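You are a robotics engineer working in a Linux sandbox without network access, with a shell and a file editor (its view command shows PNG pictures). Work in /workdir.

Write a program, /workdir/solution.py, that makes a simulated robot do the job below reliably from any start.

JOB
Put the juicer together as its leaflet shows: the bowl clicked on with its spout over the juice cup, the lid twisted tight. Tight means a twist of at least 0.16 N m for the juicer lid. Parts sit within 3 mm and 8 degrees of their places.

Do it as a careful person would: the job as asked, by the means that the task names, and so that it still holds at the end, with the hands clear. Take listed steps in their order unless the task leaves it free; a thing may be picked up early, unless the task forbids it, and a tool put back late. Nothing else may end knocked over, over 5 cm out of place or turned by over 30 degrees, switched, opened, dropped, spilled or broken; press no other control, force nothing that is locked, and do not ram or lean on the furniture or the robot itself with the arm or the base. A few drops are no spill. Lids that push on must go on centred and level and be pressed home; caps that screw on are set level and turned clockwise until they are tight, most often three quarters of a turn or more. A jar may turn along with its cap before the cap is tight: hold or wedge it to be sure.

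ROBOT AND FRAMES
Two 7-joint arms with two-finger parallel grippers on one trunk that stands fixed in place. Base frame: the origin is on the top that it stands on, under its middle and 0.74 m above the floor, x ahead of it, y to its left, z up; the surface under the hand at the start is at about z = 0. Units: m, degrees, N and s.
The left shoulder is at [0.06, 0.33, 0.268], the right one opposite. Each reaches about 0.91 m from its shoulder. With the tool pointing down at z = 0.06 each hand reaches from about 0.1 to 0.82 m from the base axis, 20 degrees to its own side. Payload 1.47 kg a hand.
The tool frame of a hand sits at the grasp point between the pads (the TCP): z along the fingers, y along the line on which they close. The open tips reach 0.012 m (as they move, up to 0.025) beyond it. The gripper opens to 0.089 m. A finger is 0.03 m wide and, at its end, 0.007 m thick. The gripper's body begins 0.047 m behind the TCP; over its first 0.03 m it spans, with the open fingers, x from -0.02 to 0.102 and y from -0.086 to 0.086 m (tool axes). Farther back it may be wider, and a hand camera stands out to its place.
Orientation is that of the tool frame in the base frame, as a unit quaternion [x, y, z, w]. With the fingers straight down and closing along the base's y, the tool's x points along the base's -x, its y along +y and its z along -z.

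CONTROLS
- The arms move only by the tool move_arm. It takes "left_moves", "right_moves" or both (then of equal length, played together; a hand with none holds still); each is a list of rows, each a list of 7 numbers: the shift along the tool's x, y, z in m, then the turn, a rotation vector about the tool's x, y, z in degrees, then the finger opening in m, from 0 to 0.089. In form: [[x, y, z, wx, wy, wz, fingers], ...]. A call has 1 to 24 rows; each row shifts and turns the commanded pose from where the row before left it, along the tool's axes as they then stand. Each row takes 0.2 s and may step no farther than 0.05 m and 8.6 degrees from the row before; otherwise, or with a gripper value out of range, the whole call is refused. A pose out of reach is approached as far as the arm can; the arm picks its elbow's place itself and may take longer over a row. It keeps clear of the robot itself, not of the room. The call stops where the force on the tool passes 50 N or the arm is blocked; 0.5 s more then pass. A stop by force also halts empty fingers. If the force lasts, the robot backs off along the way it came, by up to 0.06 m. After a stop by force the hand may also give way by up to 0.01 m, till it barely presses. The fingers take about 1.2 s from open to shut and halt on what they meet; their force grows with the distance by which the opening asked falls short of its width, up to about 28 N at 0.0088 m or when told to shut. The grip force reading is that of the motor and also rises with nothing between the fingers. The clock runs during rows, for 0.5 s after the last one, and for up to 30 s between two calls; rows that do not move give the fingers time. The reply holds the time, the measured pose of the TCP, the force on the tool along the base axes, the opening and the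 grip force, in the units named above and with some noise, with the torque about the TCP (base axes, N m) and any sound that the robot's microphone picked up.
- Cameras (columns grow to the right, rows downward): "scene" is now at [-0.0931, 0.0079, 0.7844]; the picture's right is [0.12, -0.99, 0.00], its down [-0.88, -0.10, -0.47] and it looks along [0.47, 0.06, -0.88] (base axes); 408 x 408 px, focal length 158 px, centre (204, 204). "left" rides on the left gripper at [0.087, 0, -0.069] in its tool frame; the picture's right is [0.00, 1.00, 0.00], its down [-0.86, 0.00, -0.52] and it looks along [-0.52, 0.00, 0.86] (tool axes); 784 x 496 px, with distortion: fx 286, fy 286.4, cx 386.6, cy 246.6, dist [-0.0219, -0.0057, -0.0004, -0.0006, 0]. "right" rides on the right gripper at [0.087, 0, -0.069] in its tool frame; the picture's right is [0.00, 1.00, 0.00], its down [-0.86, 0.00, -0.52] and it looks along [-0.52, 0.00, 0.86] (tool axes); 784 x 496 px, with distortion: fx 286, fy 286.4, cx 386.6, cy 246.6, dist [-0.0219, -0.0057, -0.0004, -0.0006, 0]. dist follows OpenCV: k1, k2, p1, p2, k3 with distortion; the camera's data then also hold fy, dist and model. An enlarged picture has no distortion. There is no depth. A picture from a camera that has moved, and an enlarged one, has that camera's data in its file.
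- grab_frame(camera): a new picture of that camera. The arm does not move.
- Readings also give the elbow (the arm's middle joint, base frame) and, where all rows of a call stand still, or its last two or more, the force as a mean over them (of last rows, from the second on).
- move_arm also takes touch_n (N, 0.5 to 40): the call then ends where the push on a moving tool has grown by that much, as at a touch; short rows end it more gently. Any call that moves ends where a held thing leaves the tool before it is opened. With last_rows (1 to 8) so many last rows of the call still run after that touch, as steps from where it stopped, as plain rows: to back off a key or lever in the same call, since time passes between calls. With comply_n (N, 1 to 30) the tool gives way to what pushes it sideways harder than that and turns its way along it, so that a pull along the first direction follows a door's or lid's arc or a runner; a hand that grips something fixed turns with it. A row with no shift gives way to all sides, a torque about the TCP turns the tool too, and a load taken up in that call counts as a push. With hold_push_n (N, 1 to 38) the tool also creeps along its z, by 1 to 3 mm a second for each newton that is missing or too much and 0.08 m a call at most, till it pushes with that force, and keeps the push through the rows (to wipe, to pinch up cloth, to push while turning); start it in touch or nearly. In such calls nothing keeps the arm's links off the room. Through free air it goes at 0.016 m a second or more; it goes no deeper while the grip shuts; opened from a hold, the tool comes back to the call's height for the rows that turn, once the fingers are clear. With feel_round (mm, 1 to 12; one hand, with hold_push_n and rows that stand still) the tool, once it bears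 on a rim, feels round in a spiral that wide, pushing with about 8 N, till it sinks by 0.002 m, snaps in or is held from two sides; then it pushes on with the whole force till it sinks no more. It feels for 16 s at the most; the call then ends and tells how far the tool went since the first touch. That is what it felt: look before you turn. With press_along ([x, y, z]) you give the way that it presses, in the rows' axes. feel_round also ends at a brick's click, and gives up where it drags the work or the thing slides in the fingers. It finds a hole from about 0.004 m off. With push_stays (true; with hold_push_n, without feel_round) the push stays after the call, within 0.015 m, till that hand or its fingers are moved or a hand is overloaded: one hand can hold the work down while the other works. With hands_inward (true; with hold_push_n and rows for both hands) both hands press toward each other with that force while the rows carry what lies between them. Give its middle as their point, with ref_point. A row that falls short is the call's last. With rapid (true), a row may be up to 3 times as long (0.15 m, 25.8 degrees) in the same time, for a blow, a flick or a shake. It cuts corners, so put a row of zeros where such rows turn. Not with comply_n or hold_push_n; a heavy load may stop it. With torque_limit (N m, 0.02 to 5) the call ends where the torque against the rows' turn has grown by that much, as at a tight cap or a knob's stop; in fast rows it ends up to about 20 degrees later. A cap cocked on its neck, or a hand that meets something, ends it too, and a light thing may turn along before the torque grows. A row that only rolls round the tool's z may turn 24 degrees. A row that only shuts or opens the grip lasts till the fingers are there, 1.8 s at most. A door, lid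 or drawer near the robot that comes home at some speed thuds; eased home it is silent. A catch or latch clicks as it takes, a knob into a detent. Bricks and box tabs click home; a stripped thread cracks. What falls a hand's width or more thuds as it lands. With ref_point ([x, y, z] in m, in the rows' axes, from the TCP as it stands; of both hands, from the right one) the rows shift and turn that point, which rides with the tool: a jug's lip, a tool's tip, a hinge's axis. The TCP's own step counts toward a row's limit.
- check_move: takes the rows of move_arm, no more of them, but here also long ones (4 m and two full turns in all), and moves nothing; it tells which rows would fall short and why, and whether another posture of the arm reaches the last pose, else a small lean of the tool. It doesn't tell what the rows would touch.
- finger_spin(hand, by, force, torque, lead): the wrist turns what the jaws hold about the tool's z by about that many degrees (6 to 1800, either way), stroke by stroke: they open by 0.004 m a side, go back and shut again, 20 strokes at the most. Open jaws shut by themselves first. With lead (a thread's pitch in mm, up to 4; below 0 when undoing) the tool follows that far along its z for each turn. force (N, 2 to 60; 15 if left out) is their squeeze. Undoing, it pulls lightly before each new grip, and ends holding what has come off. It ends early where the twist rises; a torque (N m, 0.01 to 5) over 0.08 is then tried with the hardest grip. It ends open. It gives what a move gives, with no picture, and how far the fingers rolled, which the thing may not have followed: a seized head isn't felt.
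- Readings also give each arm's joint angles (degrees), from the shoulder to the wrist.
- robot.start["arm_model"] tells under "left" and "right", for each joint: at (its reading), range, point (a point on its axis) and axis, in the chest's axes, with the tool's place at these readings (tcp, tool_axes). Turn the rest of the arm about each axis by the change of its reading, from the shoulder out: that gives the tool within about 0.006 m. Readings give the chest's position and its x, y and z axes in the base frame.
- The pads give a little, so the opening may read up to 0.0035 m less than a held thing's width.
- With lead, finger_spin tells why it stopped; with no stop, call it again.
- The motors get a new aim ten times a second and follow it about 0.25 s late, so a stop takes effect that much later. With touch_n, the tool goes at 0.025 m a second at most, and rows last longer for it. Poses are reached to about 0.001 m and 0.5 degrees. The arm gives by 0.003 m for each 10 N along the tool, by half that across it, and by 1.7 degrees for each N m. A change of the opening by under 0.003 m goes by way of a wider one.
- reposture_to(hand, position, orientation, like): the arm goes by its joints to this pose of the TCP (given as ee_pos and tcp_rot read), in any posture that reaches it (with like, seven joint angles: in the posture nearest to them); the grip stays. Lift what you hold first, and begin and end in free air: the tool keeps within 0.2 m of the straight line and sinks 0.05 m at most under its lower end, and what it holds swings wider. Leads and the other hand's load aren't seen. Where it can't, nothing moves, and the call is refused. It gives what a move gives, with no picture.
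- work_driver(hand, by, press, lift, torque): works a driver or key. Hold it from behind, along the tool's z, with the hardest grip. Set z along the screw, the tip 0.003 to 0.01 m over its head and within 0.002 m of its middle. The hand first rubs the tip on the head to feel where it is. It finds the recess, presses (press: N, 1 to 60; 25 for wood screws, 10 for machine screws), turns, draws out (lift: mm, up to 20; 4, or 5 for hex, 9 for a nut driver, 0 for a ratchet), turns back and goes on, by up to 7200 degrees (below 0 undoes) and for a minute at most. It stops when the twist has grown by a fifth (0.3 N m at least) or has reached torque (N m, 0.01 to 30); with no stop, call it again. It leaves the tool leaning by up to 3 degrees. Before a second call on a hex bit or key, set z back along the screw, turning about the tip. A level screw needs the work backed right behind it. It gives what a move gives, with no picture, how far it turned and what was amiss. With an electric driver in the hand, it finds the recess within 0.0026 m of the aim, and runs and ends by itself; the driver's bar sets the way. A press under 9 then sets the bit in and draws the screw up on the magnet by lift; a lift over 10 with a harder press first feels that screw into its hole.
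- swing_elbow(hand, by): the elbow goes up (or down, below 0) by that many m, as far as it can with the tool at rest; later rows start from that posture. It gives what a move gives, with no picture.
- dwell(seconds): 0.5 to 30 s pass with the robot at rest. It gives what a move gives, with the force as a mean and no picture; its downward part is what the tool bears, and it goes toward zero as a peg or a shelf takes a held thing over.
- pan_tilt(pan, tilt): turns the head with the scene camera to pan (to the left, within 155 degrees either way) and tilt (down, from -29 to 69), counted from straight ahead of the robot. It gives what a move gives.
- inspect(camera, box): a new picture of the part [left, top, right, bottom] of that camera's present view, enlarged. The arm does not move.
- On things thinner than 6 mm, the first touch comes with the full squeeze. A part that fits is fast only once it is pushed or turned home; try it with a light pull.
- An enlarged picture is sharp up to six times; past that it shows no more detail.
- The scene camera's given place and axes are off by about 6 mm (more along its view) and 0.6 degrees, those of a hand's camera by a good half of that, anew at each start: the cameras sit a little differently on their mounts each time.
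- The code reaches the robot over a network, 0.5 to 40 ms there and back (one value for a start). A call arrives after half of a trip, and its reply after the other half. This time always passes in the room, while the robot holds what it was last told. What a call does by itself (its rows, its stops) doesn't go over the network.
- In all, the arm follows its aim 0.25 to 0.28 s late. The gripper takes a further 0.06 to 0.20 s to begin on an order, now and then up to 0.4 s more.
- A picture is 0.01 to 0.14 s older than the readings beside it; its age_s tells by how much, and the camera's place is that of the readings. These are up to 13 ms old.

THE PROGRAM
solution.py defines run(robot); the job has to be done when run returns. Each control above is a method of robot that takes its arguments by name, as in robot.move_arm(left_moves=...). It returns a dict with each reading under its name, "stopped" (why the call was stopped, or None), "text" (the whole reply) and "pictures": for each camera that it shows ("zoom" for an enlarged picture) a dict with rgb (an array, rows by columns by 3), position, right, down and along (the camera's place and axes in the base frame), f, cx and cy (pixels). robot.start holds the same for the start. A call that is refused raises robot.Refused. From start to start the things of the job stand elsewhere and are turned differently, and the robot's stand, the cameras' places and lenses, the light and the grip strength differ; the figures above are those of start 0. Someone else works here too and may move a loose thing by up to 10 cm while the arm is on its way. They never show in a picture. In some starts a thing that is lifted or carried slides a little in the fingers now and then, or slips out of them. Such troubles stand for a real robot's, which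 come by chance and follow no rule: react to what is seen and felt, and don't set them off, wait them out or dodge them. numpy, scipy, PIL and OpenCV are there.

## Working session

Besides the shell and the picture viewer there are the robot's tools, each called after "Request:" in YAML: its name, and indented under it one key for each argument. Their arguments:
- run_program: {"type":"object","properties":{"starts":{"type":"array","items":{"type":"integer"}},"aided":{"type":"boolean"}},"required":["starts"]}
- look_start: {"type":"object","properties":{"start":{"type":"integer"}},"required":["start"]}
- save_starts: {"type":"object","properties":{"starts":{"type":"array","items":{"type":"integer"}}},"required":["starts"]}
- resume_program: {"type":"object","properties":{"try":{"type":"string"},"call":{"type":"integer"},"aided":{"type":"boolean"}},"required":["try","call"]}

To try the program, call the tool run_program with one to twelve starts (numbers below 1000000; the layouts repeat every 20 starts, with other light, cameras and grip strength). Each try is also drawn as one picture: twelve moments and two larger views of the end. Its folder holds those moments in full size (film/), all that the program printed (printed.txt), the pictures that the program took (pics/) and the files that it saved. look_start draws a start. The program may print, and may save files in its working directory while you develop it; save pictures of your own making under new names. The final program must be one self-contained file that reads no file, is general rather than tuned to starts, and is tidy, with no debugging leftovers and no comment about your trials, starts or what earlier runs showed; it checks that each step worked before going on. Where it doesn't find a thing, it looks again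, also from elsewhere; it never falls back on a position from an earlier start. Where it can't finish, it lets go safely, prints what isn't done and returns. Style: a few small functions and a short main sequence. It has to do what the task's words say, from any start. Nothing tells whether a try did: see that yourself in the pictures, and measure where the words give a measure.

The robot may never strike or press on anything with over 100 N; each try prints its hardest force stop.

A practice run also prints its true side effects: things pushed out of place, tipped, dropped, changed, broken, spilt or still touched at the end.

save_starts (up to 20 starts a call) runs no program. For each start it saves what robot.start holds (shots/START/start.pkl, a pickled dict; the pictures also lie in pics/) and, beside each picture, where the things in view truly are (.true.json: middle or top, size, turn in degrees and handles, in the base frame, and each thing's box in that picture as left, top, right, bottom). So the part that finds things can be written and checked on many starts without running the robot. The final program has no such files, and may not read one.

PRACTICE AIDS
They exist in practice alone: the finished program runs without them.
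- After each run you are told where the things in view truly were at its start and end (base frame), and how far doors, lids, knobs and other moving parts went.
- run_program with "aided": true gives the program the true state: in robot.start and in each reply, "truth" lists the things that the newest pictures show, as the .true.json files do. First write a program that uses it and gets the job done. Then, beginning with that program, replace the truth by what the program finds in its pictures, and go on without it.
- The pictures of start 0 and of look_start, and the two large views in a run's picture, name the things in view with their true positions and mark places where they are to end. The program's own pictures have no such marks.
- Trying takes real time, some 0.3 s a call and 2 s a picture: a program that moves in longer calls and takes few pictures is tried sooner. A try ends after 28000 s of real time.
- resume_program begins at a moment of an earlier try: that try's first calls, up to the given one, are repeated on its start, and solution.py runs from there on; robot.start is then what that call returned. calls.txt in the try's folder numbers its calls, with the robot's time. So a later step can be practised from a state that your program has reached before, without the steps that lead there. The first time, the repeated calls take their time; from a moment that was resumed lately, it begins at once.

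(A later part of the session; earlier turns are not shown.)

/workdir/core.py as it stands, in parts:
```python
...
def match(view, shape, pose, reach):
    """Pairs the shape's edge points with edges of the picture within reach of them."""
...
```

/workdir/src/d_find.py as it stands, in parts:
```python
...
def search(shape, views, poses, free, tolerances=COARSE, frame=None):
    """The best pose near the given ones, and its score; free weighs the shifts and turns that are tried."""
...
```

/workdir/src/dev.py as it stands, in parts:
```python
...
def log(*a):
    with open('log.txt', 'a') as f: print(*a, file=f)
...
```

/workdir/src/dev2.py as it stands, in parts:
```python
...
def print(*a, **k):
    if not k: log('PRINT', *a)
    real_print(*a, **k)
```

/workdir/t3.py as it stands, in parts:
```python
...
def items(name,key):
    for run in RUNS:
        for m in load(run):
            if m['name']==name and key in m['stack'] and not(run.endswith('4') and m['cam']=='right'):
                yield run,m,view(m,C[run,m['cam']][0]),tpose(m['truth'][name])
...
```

View /workdir/runs/034_start57/film.png

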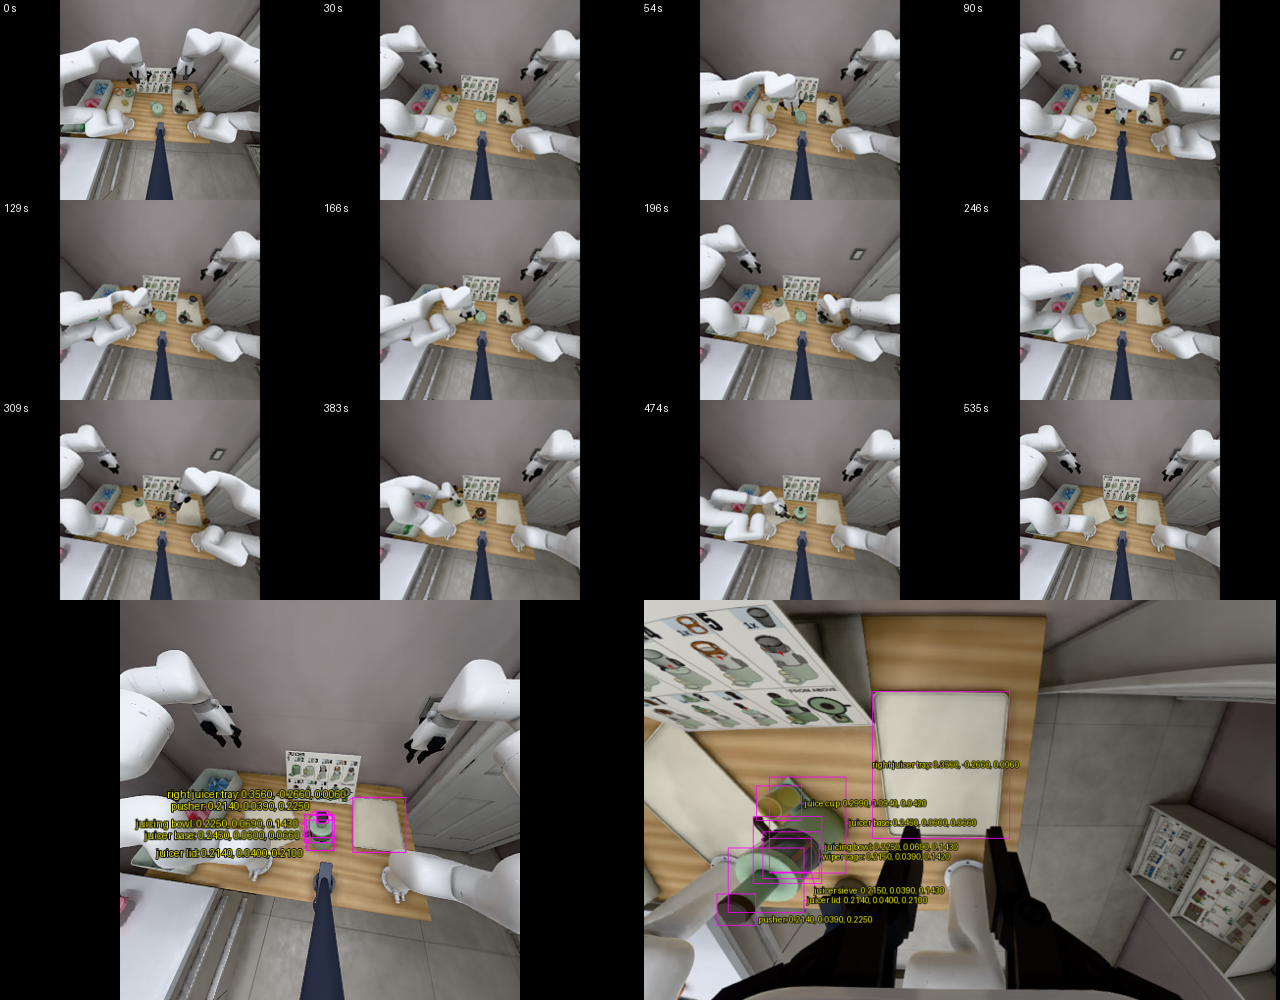

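```bash
cd /workdir && python - <<'E'
import glob,re,collections
W=collections.defaultdict(list)
for f in sorted(glob.glob('runs/0[23]*/log.txt')):
    cur=None
    for l in open(f):
        m=re.match(r'PLAN (.*) (left|right) (\d) ',l)
        if m: cur=(m[1],m[3])
        if 'pick>fingers' in l and cur: W[cur].append(float(re.search(r' w([\d.]+)',l)[1]))
for k,v in sorted(W.items()): v=sorted(v); print(k,len(v),v[:3],v[len(v)//2],v[-4:])
# every run in which a tray or the leaflet moved
for f in sorted(glob.glob('runs/0[23]*/log.txt')):
    L=[l.strip()[:90] for l in open(f) if 'MOVED' in l and ('tray' in l or 'leaflet' in l)]
    if L: print(f,L[:3])
E
```

```text
('auger', '0') 52 [17.4, 17.4, 17.4] 17.8 [18.1, 18.2, 18.2, 18.2]
('juice cup', '0') 64 [0.0, 52.5, 52.6] 53.4 [54.2, 54.2, 54.3, 54.3]
('juice cup', '1') 2 [53.1, 70.2] 70.2 [53.1, 70.2]
('juicer lid', '0') 57 [45.0, 45.2, 45.2] 46.0 [46.5, 46.5, 46.6, 46.6]
('juicer lid', '1') 3 [45.3, 45.5, 46.0] 45.5 [45.3, 45.5, 46.0]
('juicer sieve', '0') 59 [0.0, 5.7, 5.7] 6.1 [11.7, 12.0, 13.1, 14.4]
('juicing bowl', '0') 85 [0.0, 4.5, 4.6] 4.9 [5.3, 5.4, 5.4, 5.5]
('pusher', '0') 51 [48.0, 48.0, 48.0] 48.7 [49.1, 49.1, 49.1, 49.2]
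('pusher', '1') 5 [47.9, 48.3, 48.4] 48.4 [48.3, 48.4, 48.5, 48.8]
('wiper cage', '0') 55 [5.5, 5.5, 5.5] 5.9 [6.2, 6.2, 6.2, 6.2]
runs/034_start57/log.txt ['MOVED left juicer tray [0.341, 0.473, 0.006] [0.276, 0.342, 0.006] 0', 'MOVED juicer leaflet [0.546, 0.1, 0.133] [0.549, 0.081, 0.133] 0']
```

```bash
cd /workdir; wc -l src/*.py; cat src/f_job.py
```

```text
  109 src/a_geom.py
   53 src/aided.py
  165 src/b_parts.py
  192 src/c_vision.py
  205 src/d_find.py
   57 src/dev.py
   49 src/dev2.py
  261 src/e_arm.py
  535 src/f_job.py
   20 src/z_main.py
 1646 total
# ---------------------------------------------------------------- where everything is

LOOKOUTS = [(0.43, 0.38, 8), (0.30, 0.2, 8), (0.33, 0.5, -10)]      # x, distance from the middle, lean in degrees
HOVER = 0.03                                                        # how far over the juicer's opening a part is brought


class Scene:
    """Keeps track of the things with the cameras."""

    def __init__(self, robot):
        self.robot, self.sounds = robot, []
        self.arms = [Arm(robot, side, self.sounds) for side in SHOULDERS]
        self.things, self.mounted, self.recognised, self.flat_spots = {}, [], [], []
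        self.sides, self.tight, self.uncalibrated = (0.0, 0.0), False, []

    @property
    def clicked(self):
        """Whether the bowl has been heard to snap on, and not to pop off since."""
        heard = " ".join(self.sounds)
        return heard.rfind("snap") > heard.rfind("pop")

    def room(self, *without):
        return Room({name: pose for name, pose in self.things.items() if name not in without}, self.sides)

    def seat(self, name):
        return self.things[BASE] @ pose_of(*STEPS[name].seat)

    @property
    def guide(self):
        """The uppermost part that shows where the juicer's axis is."""
        return next((name for name in (LID, BOWL) if name in self.mounted), BASE)

    def place(self, name, pose):
        """Notes where a thing is; the juicer goes with its guide."""
        if name == self.guide:
            heading = yaw_of(self.things[BASE] if name == LID else pose)
            self.things[BASE] = pose_of(*(pose @ pose_of(z=SHAPES[name].height))[:2, 3]) @ spin(heading)
            self.things.update({part: self.seat(part) for part in self.mounted})
        else:
            self.things[name] = pose
        for _, y, radius, _ in posts(name, pose):
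            self.sides = min(self.sides[0], y - radius - 0.04), max(self.sides[1], y + radius + 0.04)

    def park(self, arm, lookout=LOOKOUTS[0]):
        x, aside, angle = lookout
        goal = pose_of(x, 0.08 + aside * np.sign(arm.shoulder[1]), CRUISE_HEIGHT) @ spin(np.pi) @ DOWN @ lean(angle * DEG)
        if gap(arm.pose, goal) > 0.02:
            arm.travel(goal, self.room())

    def make_way(self, arm):
        self.park(next(other for other in self.arms if other is not arm))

    def overview(self, lookout):
        """Pictures of the table from the head and from both hands, which stay at the lookout."""
        for arm in self.arms:
            self.park(arm)
        half = min(203, int(0.7 * self.robot.start["pictures"]["scene"]["f"]))
        views = [View(self.robot.inspect(camera="scene", box=[204 - half] * 2 + [204 + half] * 2)["pictures"]["zoom"])]
        for arm in self.arms:
            views[0].cover(arm.shoulder + grid(*[[-0.06, 0.06]] * 2, [-0.26, 0.3]))
            with suppress(Mishap):
                self.park(arm, lookout)
            views.append(arm.picture([110, 0, 674, 357]))
        self.recognised = []
        return views

    def candidates(self, name, views, reach):
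        """Poses and scores for a thing where it was (reach 0), within reach of there, or anywhere (reach None)."""
        known = self.things.get(name)
        if known is None and reach is not None:
            return []
        if name == LEAFLET:
            return [find_leaflet(views) if known is None else (known, 1.0)]
        if reach == 0:
            return [search_around(name, views, known, COARSE)]
        area = TABLE if reach is None else (known[:2, 3], (reach, reach))
        if name == self.guide:
            return [search(SHAPES[name], views, strewn(pose_of(z=STEPS[name].seat[2] if name in STEPS else 0), *area, 40000), FLAT)]
        return search_table(name, views, area, COARSE)

    def examine(self, name, pose, settled):
        """A candidate's pose and score by enlarged pictures from both hands; other stances are tried unless it is settled."""
        views = [arm.look(apply(pose, hull(name)), 0.025) for arm in self.arms]
        for view, part in product(views, self.recognised):
            view.cover(apply(self.things[part], hull(part)), 0.005)
        finds = [search_around(name, views, pose, FINE)]
        if not settled:
            finds = search_table(name, views, (pivot(pose, SHAPES[name].height / 2)[:2, 3], (0.02, 0.02)), FINE)
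        return max(finds, key=lambda find: find[1])

    def recognise(self, name, views, reach, least):
        """Notes where a thing is if it shows well enough, and hides it from the search for the others."""
        for pose, value in self.candidates(name, views, reach):
            if name != LEAFLET and value > 0.2 and (reach != 0 or value < SURE_SCORE):
                pose, value = self.examine(name, pose, reach == 0 or name == self.guide)
            if value > (0.3 if name == LEAFLET else least):
                break
        else:
            return False
        if reach != 0 or gap(pose, self.things[name]) > 0.008:
            self.place(name, pose)
            if name == BASE:
                self.uncalibrated = list(self.arms)
        parts = [BASE, *self.mounted] if name == self.guide else [name]
        self.recognised += parts
        for view, part in product(views, parts):
            view.cover(apply(self.things[part], hull(part)), 0.005)
        return True

    def survey(self, needed):
        """Finds the things anew, looking from other places too while a needed one is missing; gives the missing ones."""
        wanted = [self.guide if name == BASE else name for name in SEARCH_ORDER if name not in self.mounted]
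        missing = set(needed)
        for least, lookout in product((FAIR_SCORE, LEAST_SCORE), LOOKOUTS):
            views, unseen = self.overview(lookout), wanted
            for reach in (0, 0.17, None):
                unseen = [name for name in unseen if not self.recognise(name, views, reach, least)]
            missing &= set(unseen)
            if not missing:
                break
        for arm in self.arms:
            self.park(arm)
        return missing

    def sight(self, arm, name):
        """Measures a loose thing from close by; gives the view and the pose."""
        known = self.things[name]
        shape = crown(name) if known[2, 3] > 0.09 else SHAPES[name]
        view = arm.look(apply(known, hull(name)), 0.02)
        pose, share = measure(name, shape, view, known, ASKEW)
        if name == BOWL:
            pose, share = measure(name, shape, view, headed(view, pose, np.pi), ASKEW)
        if tilt_of(pose) < 6 * DEG:
            level, level_share = fit(shape, view, raised(upright(pose), pose[2, 3]), STANDING)
            if level_share > share - 0.1:
                pose = level
        if share < LEAST_SHARE:
            raise Mishap(f"the {name} is not where it was")
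        return view, right_way_round(shape, view, pose) if name in (CUP, CAGE) else pose

    def calibrate(self, arm):
        """Looks at the base from four sides, to learn where it is and how the hand's camera sits."""
        self.make_way(arm)
        out = self.things[BASE][:2, 3] - arm.shoulder[:2]
        sightings = []
        for wrist, height, aside in ((-100, 0.29, 0.07), (-35, 0.21, -0.04), (35, 0.29, -0.08), (100, 0.21, 0.04)):
            goals = (pose_of(*(arm.shoulder[:2] + np.outer(np.linspace(1, 0.7, 16), out)).T, height)
                     @ spin(np.arctan2(out[1], out[0]) + np.pi + wrist * DEG) @ DOWN @ pose_of(y=aside))
            with suppress(Mishap):
                arm.travel(goals[arm.reaches(goals).argmax()], self.room())
            sightings.append(self.sight(arm, BASE))
        mount, pose, share = calibrate(*zip(*sightings))
        if share < 0.55:
            raise Mishap("the views of the base do not agree")
        arm.mount = mount
        self.place(BASE, pose)

    def get_bearings(self):
        for arm in self.arms:
            arm.move(raised(arm.pose, 0.4 - arm.pose[2, 3]))
        self.robot.pan_tilt(pan=8, tilt=55)
        missing = self.survey(SHAPES)
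        if missing:
            raise Trouble(f"the {' and the '.join(missing)} cannot be found")
        self.flat_spots = [self.things[name][:2, 3] for name in STEPS]

    def measure_base(self):
        """Calibrates both hands on the base, where it has been found anew."""
        for _ in range(10):
            if not self.uncalibrated:
                return
            try:
                self.calibrate(self.uncalibrated[0])
                del self.uncalibrated[0]
            except Mishap:
                self.survey([BASE])
        raise Trouble("the base cannot be measured")

    def see_load(self, arm):
        """Measures how the part sits in the fingers, searching wider while it does not show clearly."""
        name, expected = arm.load, arm.load_pose
        pads = arm.pose @ pose_of(z=tip_reach(arm.site.width) - 0.008)
        pose, spread = expected, np.array(PINCHED if arm.site.wall else GRIPPED)
        for wide in (1, 2, 1, 3, 1):
            view = arm.look(apply(pose, hull(name)), 0.02 * wide)
            pose, share = measure(name, held(name), view, pose, wide * spread, pads, restarts=50)
            if gap(inv(pose) @ pads, inv(expected) @ pads) > 0.035:
                pose = expected
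            elif share > 0.62:
                arm.grip = inv(pose) @ arm.pose
                return
        raise Mishap(f"the {name} cannot be made out in the fingers")

    def see_juicer(self, view):
        """Measures the juicer's axis in a view; tells whether it showed."""
        name, known = self.guide, self.things[self.guide]
        pose, share = measure(name, SHAPES[name], view, known, GUIDING)
        if share > 0.4:
            self.place(name, aligned(pose, known))
        return share > 0.4

    def size_up(self, arm, hover):
        """Measures the juicer from beside it, where the load does not hide it, with the hand turned as it will be."""
        guide, load = self.things[self.guide], hover @ inv(arm.grip)
        over = pose_of(*(guide - load)[:2, 3], max(0.0, SHAPES[BASE].height + HOVER - load[2, 3])) @ hover
        goals = pose_of(*apply(spin(yaw_of(hover @ DOWN)), grid([0.045], [-0.1, 0.1], [0])).T) @ over
        merits = merit(arm, goals, arm.points, self.room(arm.load), 0.0) - 0.1 * gap(goals, guide)
        arm.travel(goals[merits.argmax()], self.room(arm.load))
        view = arm.look(apply(guide, hull(self.guide)), 0.015)
        view.cover(apply(arm.load_pose, hull(arm.load)), 0.003)
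        if not self.see_juicer(view):
            raise Mishap("the juicer is not where it was")

    def see_on_juicer(self, arm, name, anew):
        """Looks for a part in or on the juicer, from where the hand is or anew from right above; gives its pose, or None."""
        shape, seat = crown(name), self.seat(name)
        above = raised(seat, SHAPES[name].height + 0.07) @ TURNS @ DOWN
        if anew or gap(arm.pose, above[0]) > 0.06 or arm.pose[2, 3] < above[0, 2, 3] - 0.04:
            arm.travel(above[merit(arm, above, arm.points, self.room(), 0.0).argmax()], self.room())
        view = arm.look(apply(seat, hull(name)), 0.025)
        if name not in (CUP, BOWL, LID):
            self.see_juicer(view)
            seat = self.seat(name)
        pose, share = measure(name, shape, view, seat, SEATED, pivot(seat, shape.height))
        if share < (0.76 if name == PUSHER else LEAST_SHARE) or tint_score(shape, [view], pose[None], True)[0] < 0.25:
            return None
        if name == SIEVE and pose[2, 3] < seat[2, 3] + 0.012:
            return None if cage_is_empty(view, seat) else leaning_sieve(view, seat)
        return pose


# ---------------------------------------------------------------- choosing grips and places

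PRESSED = BOWL, LID, PUSHER


def grips(site):
    """Tool poses, in the part's frame, that put the pads on this site."""
    for angle in {sign * degrees * DEG for degrees in site.leans for sign in (1, -1)}:
        corner, inset = (0.015 * np.sin(2 * angle), 0) if site.wall else (0, 0.01 * abs(np.sin(angle)))
        for side in {site.wall, -site.wall}:
            yield pose_of(0, side, site.z) @ DOWN @ lean(angle) @ pose_of(corner, 0, inset - tip_reach(site.width))


def merit(arm, tools, points, room, headroom):
    """How good tool poses are: within reach, with these points clear of things, upright, and far from the wrist's stop."""
    merits = np.full(len(tools), -1.0)
    usable = arm.reaches(tools) & arm.reaches(raised(tools, headroom)) & arm.reaches(backed(tools, 0.06))
    if usable.any():
        tools = tools[usable]
        merits[usable] = (np.minimum(room.clearance(np.hstack([apply(tools, points), arm.forearm(tools)])), 0.03)
                          - 0.004 * (arm.wrist(tools) / WRIST_RANGE) ** 2 - 0.02 * gap(tools, pose_of(*arm.shoulder))
                          - 0.012 * np.arccos(np.minimum(1, -tools[:, 2, 2])))
    return merits


def has_slid(name, site, grip):
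    """Whether a part that is held by its top has slid most of the way out of the fingers."""
    top, tips = SHAPES[name].height, (grip @ pose_of(z=tip_reach(site.width)))[2, 3]
    return site is STEPS[name].sites[0] and top - tips < (top - site.z) / 3


def best_seat(scene, arm, name, site, grip):
    """The merit of putting a part in with this grip, and its pose at the lowest point."""
    step = STEPS[name]
    poses = raised(scene.seat(name), step.rest - step.seat[2]) @ (TURNS[:1] if name == BOWL else TURNS)
    room = scene.room(name, *([] if name == BOWL else scene.mounted))
    merits = merit(arm, poses @ grip, hand_points(site.opening), room, step.top + HOVER - step.rest)
    if name == LID:
        merits += 0.01 * arm.wrist(poses @ grip)
    usable = site is step.sites[0] and grip[2, 2] < -np.cos(22 * DEG) and not has_slid(name, site, grip)
    return merits.max() if usable else -1.0, poses[merits.argmax()]


def free_spots(scene, name):
    """Level places for a part: on the bare table before the leaflet, or where a part has stood."""
    bare = apply(scene.things[LEAFLET], grid(np.arange(-0.36, -0.14, 0.035), span(0.14, 0.035), [0]))[:, :2]
    spots = np.vstack([bare[bare[:, 0] > 0.17], scene.flat_spots])
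    space = scene.room(name).beside(np.c_[spots, 0 * spots[:, 0]]).min(1) - np.hypot(*hull(name).T[:2]).max()
    return spots[space > min(0.025, space.max() - 0.005)]


def best_spot(scene, arm, name, site, grip, tilt):
    """The merit of setting a part down with this grip and this tilt of its axis, and its pose there."""
    rolls = resting(name, tilt)
    stance = rolls[(rolls @ grip)[:, 2, 2].argmin()]
    poses = (pose_of(*free_spots(scene, name).T)[:, None] @ TURNS[::2] @ stance).reshape(-1, 4, 4)
    near = arm.load_pose if has_slid(name, site, grip) else scene.seat(name)
    merits = merit(arm, poses @ grip, hand_points(site.opening), scene.room(name), 0.05) - 0.03 * gap(poses, near)
    return merits.max(), poses[merits.argmax()]


def table_tilts(name):
    """The tilts at which a part may be let go on the table: upright, so that it rights itself, or lying."""
    shape = SHAPES[name]
    return 0.0, 0.35 * np.arctan2(min(ring[0] for ring in shape.rings if ring[0] > 0.015), shape.height / 2), shape.lying


def options(scene, name, failed):
    """For each arm and way to hold a part as it lies, the best grip: (merit, arm, site, grip)."""
    room = scene.room(name)
    for arm in scene.arms:
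        for site in STEPS[name].sites:
            for grip in grips(site):
                tools = scene.things[name] @ TURNS @ grip
                merits = merit(arm, tools, hand_points(site.opening), room, 0.05)
                for tool in failed:
                    merits -= 0.02 * (abs(tools - tool).max((1, 2)) < 0.3)
                if name == BOWL:
                    pinch = (TURNS @ grip)[:, :2, 3]
                    merits[pinch[:, 0] > 0.6 * np.linalg.norm(pinch, axis=1)] = -1.0
                every = name == BOWL and site is STEPS[name].sites[0]
                for index in range(len(TURNS)) if every else [merits.argmax()]:
                    if merits[index] > -0.035:
                        yield merits[index], arm, site, TURNS[index] @ grip


def plan(scene, name, failed):
    """The arm, site and grip that bring a part furthest: into the juicer, else upright, else onto its side."""
    picks = list(options(scene, name, failed))
    for tilt in (None, *table_tilts(name)):
        plans = []
        for pick, *choice in picks:
            put, pose = best_seat(scene, choice[0], name, *choice[1:]) if tilt is None else best_spot(scene, choice[0], name, *choice[1:], tilt)
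            if put > -0.035:
                plans.append((min(pick, put) + 0.2 * (pick + put), choice, pose))
        for _, (arm, site, grip), pose in sorted(plans, key=lambda one: -one[0])[:12]:
            scene.make_way(arm)
            if arm.confirms(backed(scene.things[name] @ grip, 0.07), scene.things[name] @ grip, raised(pose, 0.03) @ grip):
                return arm, site, grip
    raise Trouble(f"no hand can take the {name} where it lies")


# ---------------------------------------------------------------- handling the parts

def pick(scene, arm, name, site, grip):
    """Takes hold of a part, after a close look at it."""
    arm.opening, arm.site = site.opening, site
    known = scene.things[name]
    arm.travel(backed(known @ grip, 0.07), scene.room())
    _, pose = scene.sight(arm, name)
    scene.place(name, pose)
    goal = pose @ grip
    if abs(pose - known)[:3].max() > 0.35 or merit(arm, goal[None], arm.points, scene.room(name), 0.05)[0] < -0.04:
        raise Mishap(f"the {name} lies otherwise than it seemed")
    if any(arm.move(backed(goal, back), step=0.008, touch_n=5) for back in (0.07, 0.035, 0)):
        raise Mishap(f"the fingers met something at the {name}")
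    arm.fingers(0.0)
    if not arm.holds():
        raise Mishap(f"the fingers missed the {name}")
    arm.load, arm.grip = name, grip


def put_down(scene, arm):
    """Lowers the held part onto the table, upright if the grip allows it."""
    name = arm.load
    for tilt in table_tilts(name):
        value, pose = best_spot(scene, arm, name, arm.site, arm.grip, tilt)
        if value > -0.04:
            break
    else:
        raise Trouble(f"there is no place to set the {name} down")
    arm.travel(raised(pose, 0.03) @ arm.grip, scene.room(name))
    with suppress(Mishap):
        scene.see_load(arm)
    arm.move(raised(pose, 0.02) @ arm.grip)
    arm.move(raised(pose, -0.008) @ arm.grip, step=0.003, touch_n=3)


def rest_load(scene, arm):
    """Sees to it that whatever the hand holds rests on something."""
    for _ in range(3):
        with suppress(Mishap):
            if arm.load and not is_seated(scene, arm.load, arm.load_pose):
                put_down(scene, arm)
            return


def lower(scene, arm):
    """Carries the held part over its seat and feels it in; tells whether it got all the way down."""
    name, step = arm.load, STEPS[arm.load]
    turn = pose_of(turn=turn_of(inv(scene.seat(name)) @ best_seat(scene, arm, name, arm.site, arm.grip)[1]))

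    def aim(height, aside=(0, 0)):
        return pose_of(*aside, height - step.seat[2]) @ scene.seat(name) @ turn @ arm.grip

    scene.size_up(arm, aim(step.top + HOVER))
    arm.travel(aim(step.top + HOVER), scene.room(name))
    for height in (step.top + 0.008, step.gate + 0.005):
        scene.see_load(arm)
        if best_seat(scene, arm, name, arm.site, arm.grip)[0] < -0.04:
            raise Mishap(f"the {name} has slid in the fingers")
        if arm.move(aim(max(arm.load_pose[2, 3], step.top + 0.008)), aim(height), step=0.006, touch_n=4):
            return False
    through = max(step.gate - 0.007, step.rest + 0.002)
    for aside in RANDOM.normal(size=(4, 2)) * [[0], [0], [0.0007], [0.0007]]:
        if not arm.move(aim(through, aside), step=0.0015, touch_n=2.5) or arm.load_pose[2, 3] < through + 0.003:
            break
        arm.move(aim(step.gate + 0.004, aside))
        if name == LID and not scene.clicked:       # the bowl came up with it, so it is on the thread
            return True
    else:
        return False
    if name != LID:
        arm.move(aim(step.rest + 0.002 if name in PRESSED else step.seat[2] - 0.008, aside), step=0.003, touch_n=4)
    return arm.load_pose[2, 3] < step.rest + 0.006


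def click(scene, arm):
    """Bears down on the held part until the bowl is heard to snap on, easing it up and aside for each new push."""
    middle = arm.pose
    for turn in range(8):
        if turn and not scene.clicked:
            arm.move(pose_of(*0.0004 * turn * np.array([np.cos(2.4 * turn), np.sin(2.4 * turn)]), 0.009) @ middle, step=0.002)
            arm.press(4)
        if not scene.clicked:
            arm.press(10)
    return scene.clicked


def tighten(scene, arm):
    """Turns the lid clockwise, with a fresh grip where the wrist runs out, until the twist tells that it is tight."""
    turned, twists = 0, [0.0]
    while twists[-1] < 0.3 and min(twists[-6:]) < 0.19:
        if turned > 270:
            arm.move(raised(arm.pose, 0.015), step=0.003, touch_n=2.5)
            raise Mishap("the lid does not get tight")
        if arm.wrist(arm.pose) < -WRIST_RANGE:
            arm.load = None
            arm.fingers(arm.site.opening)
            arm.move(*arm.load_pose @ TURNS[1:13] @ arm.grip)
            arm.fingers(0.0)
            arm.load = LID
        if not click(scene, arm) and turned > 20:
            raise Mishap("the bowl does not click")
        stroke = 12 if twists[-1] < 0.1 else 4
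        arm.press(10, arm.load_pose @ spin(-stroke * DEG) @ arm.grip)
        turned += stroke
        twists.append(arm.read("wrist_torque")[2])
    scene.tight = True


def is_seated(scene, name, pose):
    """Whether a part is in its place; a bowl or lid that lies level and low is, even if the juicer has shifted a little."""
    middle = pose_of(z=SHAPES[name].height / 2)
    error = inv(scene.seat(name) @ middle) @ pose @ middle
    return (np.hypot(*error[:2, 3]) < {CUP: 0.0025, BOWL: 0.008, LID: 0.012}.get(name, 0.003) and abs(error[2, 3]) < 0.007
            and tilt_of(error) < 4.5 * DEG and (name != BOWL or abs(yaw_of(error)) < 5 * DEG))


def deliver(scene, arm):
    """Puts the held part into the juicer."""
    name = arm.load
    if name == BOWL or not is_seated(scene, name, arm.load_pose):
        arm.move(raised(arm.pose, 0.02), step=0.02)
        scene.see_load(arm)
        if best_seat(scene, arm, name, arm.site, arm.grip)[0] < -0.04:
            raise Mishap(f"the {name} needs another grip")
        if not any(lower(scene, arm) for _ in range(4)):
            raise Mishap(f"the {name} does not go in")
    if name in PRESSED:
        arm.press(4)
        click(scene, arm)
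    if name == LID:
        tighten(scene, arm)


def nudge(scene, arm, name, pose):
    """Helps a basket that hangs askew in the bowl into place with the shut fingers."""
    heading = np.arctan2(pose[1, 2], pose[0, 2])
    frame = pose_of(*scene.seat(name)[:3, 3]) @ spin(heading)
    if name == SIEVE and pose[2, 3] < frame[2, 3] + 0.012:
        way = frame @ pose_of(np.array([0, 0, 0.017, 0]), 0, np.array([0.1, 0.038, 0.038, 0.038]))
    else:
        rim = apply(inv(frame) @ pose_of(*pose[:3, 3]) @ spin(heading) @ lean(tilt_of(pose)), np.array([[-0.044, 0, 0.076]]))[0]
        way = frame @ pose_of(rim[0], 0, np.array([rim[2] + 0.02, 0.076]))
    way = min((way @ spin(turn) @ DOWN @ pose_of(z=-tip_reach(0)) for turn in (0, np.pi)), key=lambda way: abs(arm.wrist(way[0])))
    arm.opening = 0.0
    arm.travel(way[0], scene.room())
    for goal in way[1:]:
        arm.move(goal, step=0.005, touch_n=4)
    arm.opening = arm.site.opening
    arm.move(way[0])


def check(scene, arm, name):
    """Looks at a part that was let go over the juicer; gives its pose there, or None."""
    for _ in range(4):
        pose = scene.see_on_juicer(arm, name, False)
        if pose is None:
            pose = scene.see_on_juicer(arm, name, True)
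        if pose is None or name not in (CAGE, SIEVE) or is_seated(scene, name, pose) or tilt_of(pose) > 25 * DEG:
            break
        nudge(scene, arm, name, pose)
    return pose


def attempt(scene, name, failed):
    """Tries once to take a part and put it in, and notes where it was left; gives the arm, with its hand free."""
    arm, site, grip = plan(scene, name, failed)
    failed.append(scene.things[name] @ grip)
    try:
        pick(scene, arm, name, site, grip)
        failed.clear()
        deliver(scene, arm)
    except Mishap as mishap:
        print(f"{mishap}; trying again")
        rest_load(scene, arm)
    if not failed:
        scene.place(name, arm.load_pose if arm.load else upright(arm.load_pose))
    arm.let_go()
    return arm


def mount(scene, name):
    """Brings one part into its place, wherever it stands or falls on the way."""
    failed = []
    for _ in range(12):
        scene.measure_base()
        arm = attempt(scene, name, failed)
        pose = check(scene, arm, name) if gap(scene.things[name], scene.seat(name)) < 0.05 else None
        if pose is None:
            if not scene.survey([name]):
                continue
            pose = check(scene, arm, name)
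        if pose is None:
            raise Trouble(f"the {name} cannot be found")
        if is_seated(scene, name, pose) and (scene.clicked or name not in PRESSED) and (scene.tight or name != LID):
            scene.mounted.append(name)
            scene.place(name, pose if name == scene.guide else scene.seat(name))
            return
        scene.things[name] = pose
    raise Trouble(f"the {name} could not be put in")
```

```bash
cd /workdir; cat src/e_arm.py src/z_main.py
```

```text
# ---------------------------------------------------------------- keeping clear

SHOULDERS = {"left": np.array([0.06, 0.33, 0.268]), "right": np.array([0.06, -0.33, 0.268])}
ROBOT_POSTS = [(0.06, 0.33, 0.065, 1.0), (0.06, -0.33, 0.065, 1.0), (0.0, 0.0, 0.07, 1.0)]
UNSEEN_HEIGHT = 0.13    # taken for whatever stands beyond the outermost things


def tip_reach(opening):
    """How far the finger tips stand out beyond the TCP."""
    return np.interp(opening, [0, 0.02, 0.045, 0.06, 0.07, 0.08, 0.089],
                     [0.0245, 0.025, 0.0235, 0.021, 0.0185, 0.0155, 0.012])


def finger_points(opening, side):
    tip, pad = tip_reach(opening), opening / 2
    profile = [(pad, tip), (pad + 0.0065, tip), (pad + 0.013, tip - 0.01), (pad + 0.022, -0.018),
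               (0.045 + 0.45 * opening, -0.04), (pad, tip - 0.04)]
    return np.array([(x, side * y, z) for y, z in profile for x in (-0.015, 0, 0.015)])


def hand_points(opening):
    """Points on the outside of fingers, body, camera and wrist, in the tool frame."""
    body = grid([-0.03, 0, 0.035], [-0.053, 0, 0.053], [-0.047, -0.1])
    camera = grid([0.05, 0.07, 0.107], [-0.02, 0, 0.02], [-0.056, -0.1])
    box = grid([-0.058], [-0.02, 0, 0.02], [-0.083, -0.125])
    wrist = grid([-0.045, 0, 0.045], [-0.045, 0, 0.045], [-0.17, -0.25])
    return np.vstack([finger_points(opening, 1), finger_points(opening, -1), body, camera, box, wrist])


def posts(name, pose):
    """Rows (x, y, radius, top) of upright cylinders that cover a thing."""
    tilt = tilt_of(pose)
    rows = []
    for x, y, radius, top in SHAPES[name].bulk:
        for z in (top,) if tilt < 0.2 else (0.2 * top, 0.8 * top):
            place = apply(pose, np.array([[x, y, z]]))[0]
            rows.append((*place[:2], radius, place[2] + radius * np.sin(tilt) + (tilt >= 0.2) * 0.2 * top * abs(np.cos(tilt))))
    return rows


class Room:
    """What a hand has to keep clear of, as upright obstacles that each have a height."""

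    def __init__(self, things, sides):
        self.posts = np.array(ROBOT_POSTS + [row for name, pose in things.items() for row in posts(name, pose)])
        self.card, self.sides = things.get(LEAFLET, pose_of(x=2.0)), sides
        self.stairs = np.arange(8) / 8
        self.tops = np.r_[self.posts[:, 3], CARD_HEIGHT * (self.stairs + 1 / 8), UNSEEN_HEIGHT]

    def beside(self, points):
        """How far each point is beside each obstacle: the things, the leaflet's slope, the unseen sides."""
        x, y = points[..., :1], points[..., 1:2]
        things = np.hypot(x - self.posts[:, 0], y - self.posts[:, 1]) - self.posts[:, 2]
        on_card = apply(inv(self.card), points)
        card = np.maximum(CARD_FRONT + (CARD_RIDGE - CARD_FRONT) * self.stairs - on_card[..., :1],
                          abs(on_card[..., 1:2]) - CARD_SIDE - 0.005)
        return np.concatenate([things, card, np.minimum(y - self.sides[0], self.sides[1] - y)], -1)

    def before_wall(self, points):
        """For each set of points, how far it keeps from the wall that the leaflet stands at."""
        return CARD_BACK - apply(inv(self.card), points)[..., 0].max(-1)

    def clearance(self, points):
        """For each set of points, its least distance from the things; table and wall count fivefold."""
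        return np.minimum(np.maximum(self.beside(points), points[..., 2:] - self.tops).min((-1, -2)),
                          5 * np.minimum(points[..., 2].min(-1) - 0.006, self.before_wall(points)))

    def lowest(self, way, points, floor, margins):
        """For each pose at height 0, how far up it has to go to pass over all that comes within the margin."""
        points = apply(way, points)
        below = np.where(self.beside(points) < margins[:, None, None], self.tops + 0.026, floor).max(-1)
        return (np.maximum(below, floor) - points[..., 2]).max(-1)


# ---------------------------------------------------------------- the arms

CAMERA = pose_of(0.087, 0, -0.069) @ lean(-31.15 * DEG) @ spin(90 * DEG)
WRIST_RANGE, WRIST_LENGTH = 130 * DEG, 0.247
CRUISE_HEIGHT = 0.42
GIVE = 0.00012      # how far the hand yields for each N of a push from the side


def rows_along(way, opening):
    return [[*map(float, (*step[:3, 3], *turn_of(step) / DEG, opening))] for step in inv(way[:-1]) @ way[1:]]


def evenly(way, step):
    """Poses along a way that lie at most one step and 7 degrees apart."""
    turns = Rotation.from_matrix(way[:, :3, :3])
    sizes = np.maximum(gap(way[:-1], way[1:]) / step, (turns[:-1].inv() * turns[1:]).magnitude() / (7 * DEG))
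    along = np.r_[0, np.cumsum(sizes + 1e-6)]
    marks = np.linspace(0, along[-1], int(along[-1]) + 2)
    return pose_of(*(np.interp(marks, along, way[:, i, 3]) for i in range(3)), Slerp(along, turns)(marks).as_rotvec())


class Arm:
    """One arm with its gripper and camera."""

    def __init__(self, robot, side, sounds):
        self.robot, self.side, self.shoulder, self.sounds = robot, side, SHOULDERS[side], sounds
        self.reply = robot.start
        self.opening = min(0.089, self.read("grip_width"))
        self.aim, self.mount = self.pose, np.zeros(6)
        self.load = self.site = self.grip = None    # the part in the hand, where it is held, the tool in its frame

    def call(self, control, **arguments):
        reply = getattr(self.robot, control)(**arguments)
        self.sounds.append(str(reply.get("heard")))
        return reply

    def read(self, name):
        return self.reply[f"{self.side}_{name}"]

    @property
    def pose(self):
        return pose_of(*self.read("ee_pos"), Rotation.from_quat(self.read("tcp_rot")).as_rotvec())

    @property
    def load_pose(self):
        return self.pose @ inv(self.grip)

    @property
    def points(self):
        """Points on the outside of the hand and of what it holds, in the tool frame."""
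        load = [apply(inv(self.grip), hull(self.load))] if self.load else []
        return np.vstack([hand_points(max(self.opening, self.read("grip_width"))), *load])

    def forearm(self, poses):
        """For each tool pose, points under the forearm near the wrist."""
        roots = backed(poses, WRIST_LENGTH)[:, None, :3, 3]
        sag = 0.04 + 0.1 * np.sin(tilt_of(poses))
        points = roots + np.array([[0.05], [0.2]]) * (self.shoulder - roots) - np.outer(sag, [0, 0, 1])[:, None]
        return (points[:, None] + grid(*[[-0.03, 0.03]] * 2, [0])[:, None]).reshape(len(poses), -1, 3)

    def holds(self):
        return 0.4 * self.site.width < self.read("grip_width") < self.site.width + 0.008

    def wrist(self, poses):
        """The wrist's turn from the middle of its range, where the camera points away from the shoulder."""
        out = poses[..., :2, 3] - self.shoulder[:2]
        return wrap(yaw_of(poses @ DOWN) - np.arctan2(out[..., 1], out[..., 0]) - np.pi)

    def reaches(self, poses):
        root = backed(poses, WRIST_LENGTH)[..., :3, 3] - self.shoulder
        out = np.hypot(root[..., 0], root[..., 1]) - 0.076
        stretch = np.hypot(out, root[..., 2])
        return ((out > 0.06) & (stretch > 0.125) & (stretch < 0.62) & (abs(self.wrist(poses)) < WRIST_RANGE)
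                & (poses[..., 2, 2] < -np.cos(70 * DEG)))

    def confirms(self, *goals):
        """Asks the robot whether the arm gets to these poses, one after the other."""
        way = [self.pose]
        for goal in goals:
            between = self.sweep(way[-1], goal, (0, 0))[7::8]
            between[:, 2, 3] = np.linspace(way[-1][2, 3], goal[2, 3], len(between) + 1)[1:]
            way += list(between)
        return "short" not in self.call("check_move", **{f"{self.side}_moves": rows_along(np.array(way), 0.04)})["text"]

    def send(self, way, **options):
        """Runs one call along the way and keeps track of the commanded pose; tells why it stopped, or None."""
        self.reply = self.call("move_arm", **{f"{self.side}_moves": rows_along(way, self.opening)}, **options)
        error = inv(way[-1]) @ self.pose
        shift, turn = error[:3, 3], turn_of(error)
        astray = self.reply["stopped"] or "hold_push_n" in options or np.linalg.norm([*shift, *0.1 * turn]) > 0.003
        self.aim = self.pose if astray else way[-1] @ pose_of(*0.3 * shift, 0.3 * turn)
        if self.load and not self.holds():
            name, self.load = self.load, None
            raise Mishap(f"the {name} has left the fingers")
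        return self.reply["stopped"]

    def move(self, *way, step=0.04, **options):
        """Moves through the poses; tells why it stopped, or None."""
        stop = None
        while len(way) and not stop:
            way = evenly(np.array([self.aim, *way]), step)
            stop, way = self.send(way[:25], **options), way[25:]
        return stop

    def press(self, force, goal=None):
        """Bears straight down with this force, on the spot or on the way to a pose, yielding to a push from the side."""
        goal = pose_of(*GIVE * np.array(self.read("force")[:2])) @ (self.aim if goal is None else goal)
        way = evenly(np.array([self.aim, goal]), 0.01)
        way = np.array([*way, *[goal] * (4 * (len(way) < 3))])
        self.send(way, hold_push_n=force, press_along=[float(value) for value in -self.aim[2, :3]])

    def fingers(self, opening):
        self.opening = opening
        self.send(np.array([self.aim] * 2))

    def let_go(self):
        """Opens the fingers a little, without flinging the part, and draws them back."""
        self.load = None
        for opening in (self.site.width + 0.006, self.site.width + 0.016):
            if opening > self.opening:
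                self.fingers(opening)
        self.move(backed(self.aim, 0.06), step=0.02)

    def lift_elbow(self):
        """Swings the elbow back up where it has drifted off to the side."""
        out, elbow = self.pose[:2, 3] - self.shoulder[:2], self.read("elbow") - self.shoulder
        if abs(out[0] * elbow[1] - out[1] * elbow[0]) > 0.08 * np.linalg.norm(out) and self.pose[2, 2] < -0.9:
            with suppress(self.robot.Refused):
                self.reply = self.call("swing_elbow", hand=self.side, by=0.3)

    def sweep(self, start, goal, bends):
        """Poses at height 0 from start to goal, bent sideways, round the shoulder and within the wrist's range."""
        ends = np.array([start, goal])
        out = ends[:, :2, 3] - self.shoulder[:2]
        wrists = self.wrist(ends)
        leans = [turn_of(end) for end in inv(spin(yaw_of(ends @ DOWN)) @ DOWN) @ ends]
        ahead, t = out[1] - out[0], np.linspace(0, 1, 40)[:, None]
        at = out[0] + t * ahead + (bends[0] * np.sin(np.pi * t) + bends[1] * np.sin(2 * np.pi * t)) * ahead[::-1] * [-1, 1]
        at *= np.maximum(1, min(0.22, *np.linalg.norm(out, axis=1)) / np.linalg.norm(at, axis=1, keepdims=True))
        yaws = np.arctan2(at[:, 1], at[:, 0]) + np.pi + np.linspace(*wrists, len(t))
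        return pose_of(*(at + self.shoulder[:2]).T) @ spin(yaws) @ DOWN @ pose_of(turn=np.linspace(*leans, len(t)))

    def route(self, goal, room, bends):
        """A way to the goal that is no higher than it has to be with a load, and well up without one."""
        way, points = self.sweep(self.pose, goal, bends), self.points
        gone = np.r_[0, np.cumsum(gap(way[:-1], way[1:]))]
        margins = np.minimum(0.02, 0.004 + 0.3 * np.minimum(gone, gone[-1] - gone))
        way[:, 0, 3] -= np.maximum(0, margins - room.before_wall(apply(way, points)))
        heights = maximum_filter1d(room.lowest(way, points, 0.028 if self.load else UNSEEN_HEIGHT, margins), 3)
        if not self.load:
            heights = np.maximum(heights, np.linspace(self.pose[2, 3], goal[2, 3], len(way)))
        heights = np.minimum(heights, CRUISE_HEIGHT)
        heights[:2], heights[-3:] = np.maximum(heights[:2], self.pose[2, 3]), np.maximum(heights[-3:], goal[2, 3])
        way[:, 2, 3] = heights
        drop = apply(way, points)[..., 2].min(-1)
        return way, (drop[1:] * np.diff(gone)).sum() + 0.03 * abs(np.diff(heights)).sum() + 0.01 * (~self.reaches(way)).sum()

    def travel(self, goal, room):
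        """Goes to the goal past all things."""
        bends = grid(span(0.4, 0.1), span(0.1, 0.1)) if self.load else [(0, 0)]
        way, _ = min((self.route(goal, room, bend) for bend in bends), key=lambda route: route[1])
        step = 0.025 if self.load else 0.04
        stop = (gap(self.pose, way[0]) > 0.005 and self.move(way[0], step=step)) or self.move(*way[1:], step=step)
        if not stop:
            self.lift_elbow()
            stop = gap(self.pose, goal) > 0.004 and self.move(goal, step=step)
        if stop or gap(self.pose, goal) > 0.012:
            raise Mishap(f"the {self.side} hand did not get through")

    def look(self, points, margin=0.0):
        """An enlarged picture of these points, in which the fingers count as hiding what lies behind them."""
        points = (points[:, None] + grid(*[[-margin, margin]] * 2, [0])).reshape(-1, 3)
        seen = apply(inv(self.pose @ CAMERA), points)
        pixels = np.array([386.6, 246.6]) + 286 * seen[:, :2] / np.maximum(seen[:, 2:], 0.02)
        size = np.array([784, 496])
        low, high = np.clip(pixels.min(0), 0, size), np.clip(pixels.max(0), 0, size)
        extent = size * np.clip(((high - low) / size).max(), 1 / 6, 1)
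        corner = np.clip((low + high - extent) / 2, 0, size - extent)
        return self.picture([int(value) for value in (*corner, *corner + extent)])

    def picture(self, box):
        view = View(self.call("inspect", camera=self.side, box=box)["pictures"]["zoom"], self.mount)
        for side in (1, -1):
            view.cover(apply(self.pose, finger_points(self.read("grip_width"), side)))
        return view


def withdraw(scene):
    """Sets down whatever is still held and takes both hands clear."""
    for arm in scene.arms:
        with suppress(Mishap, Trouble):
            if arm.load:
                rest_load(scene, arm)
                arm.let_go()
            scene.park(arm)


def run(robot):
    scene = Scene(robot)
    try:
        scene.get_bearings()
        for name in STEPS:
            mount(scene, name)
            print(f"the {name} is in place")
    except (Trouble, Mishap, robot.Refused) as trouble:
        print(f"Not done: {', '.join(name for name in STEPS if name not in scene.mounted)}, as {trouble}")
    withdraw(scene)
```

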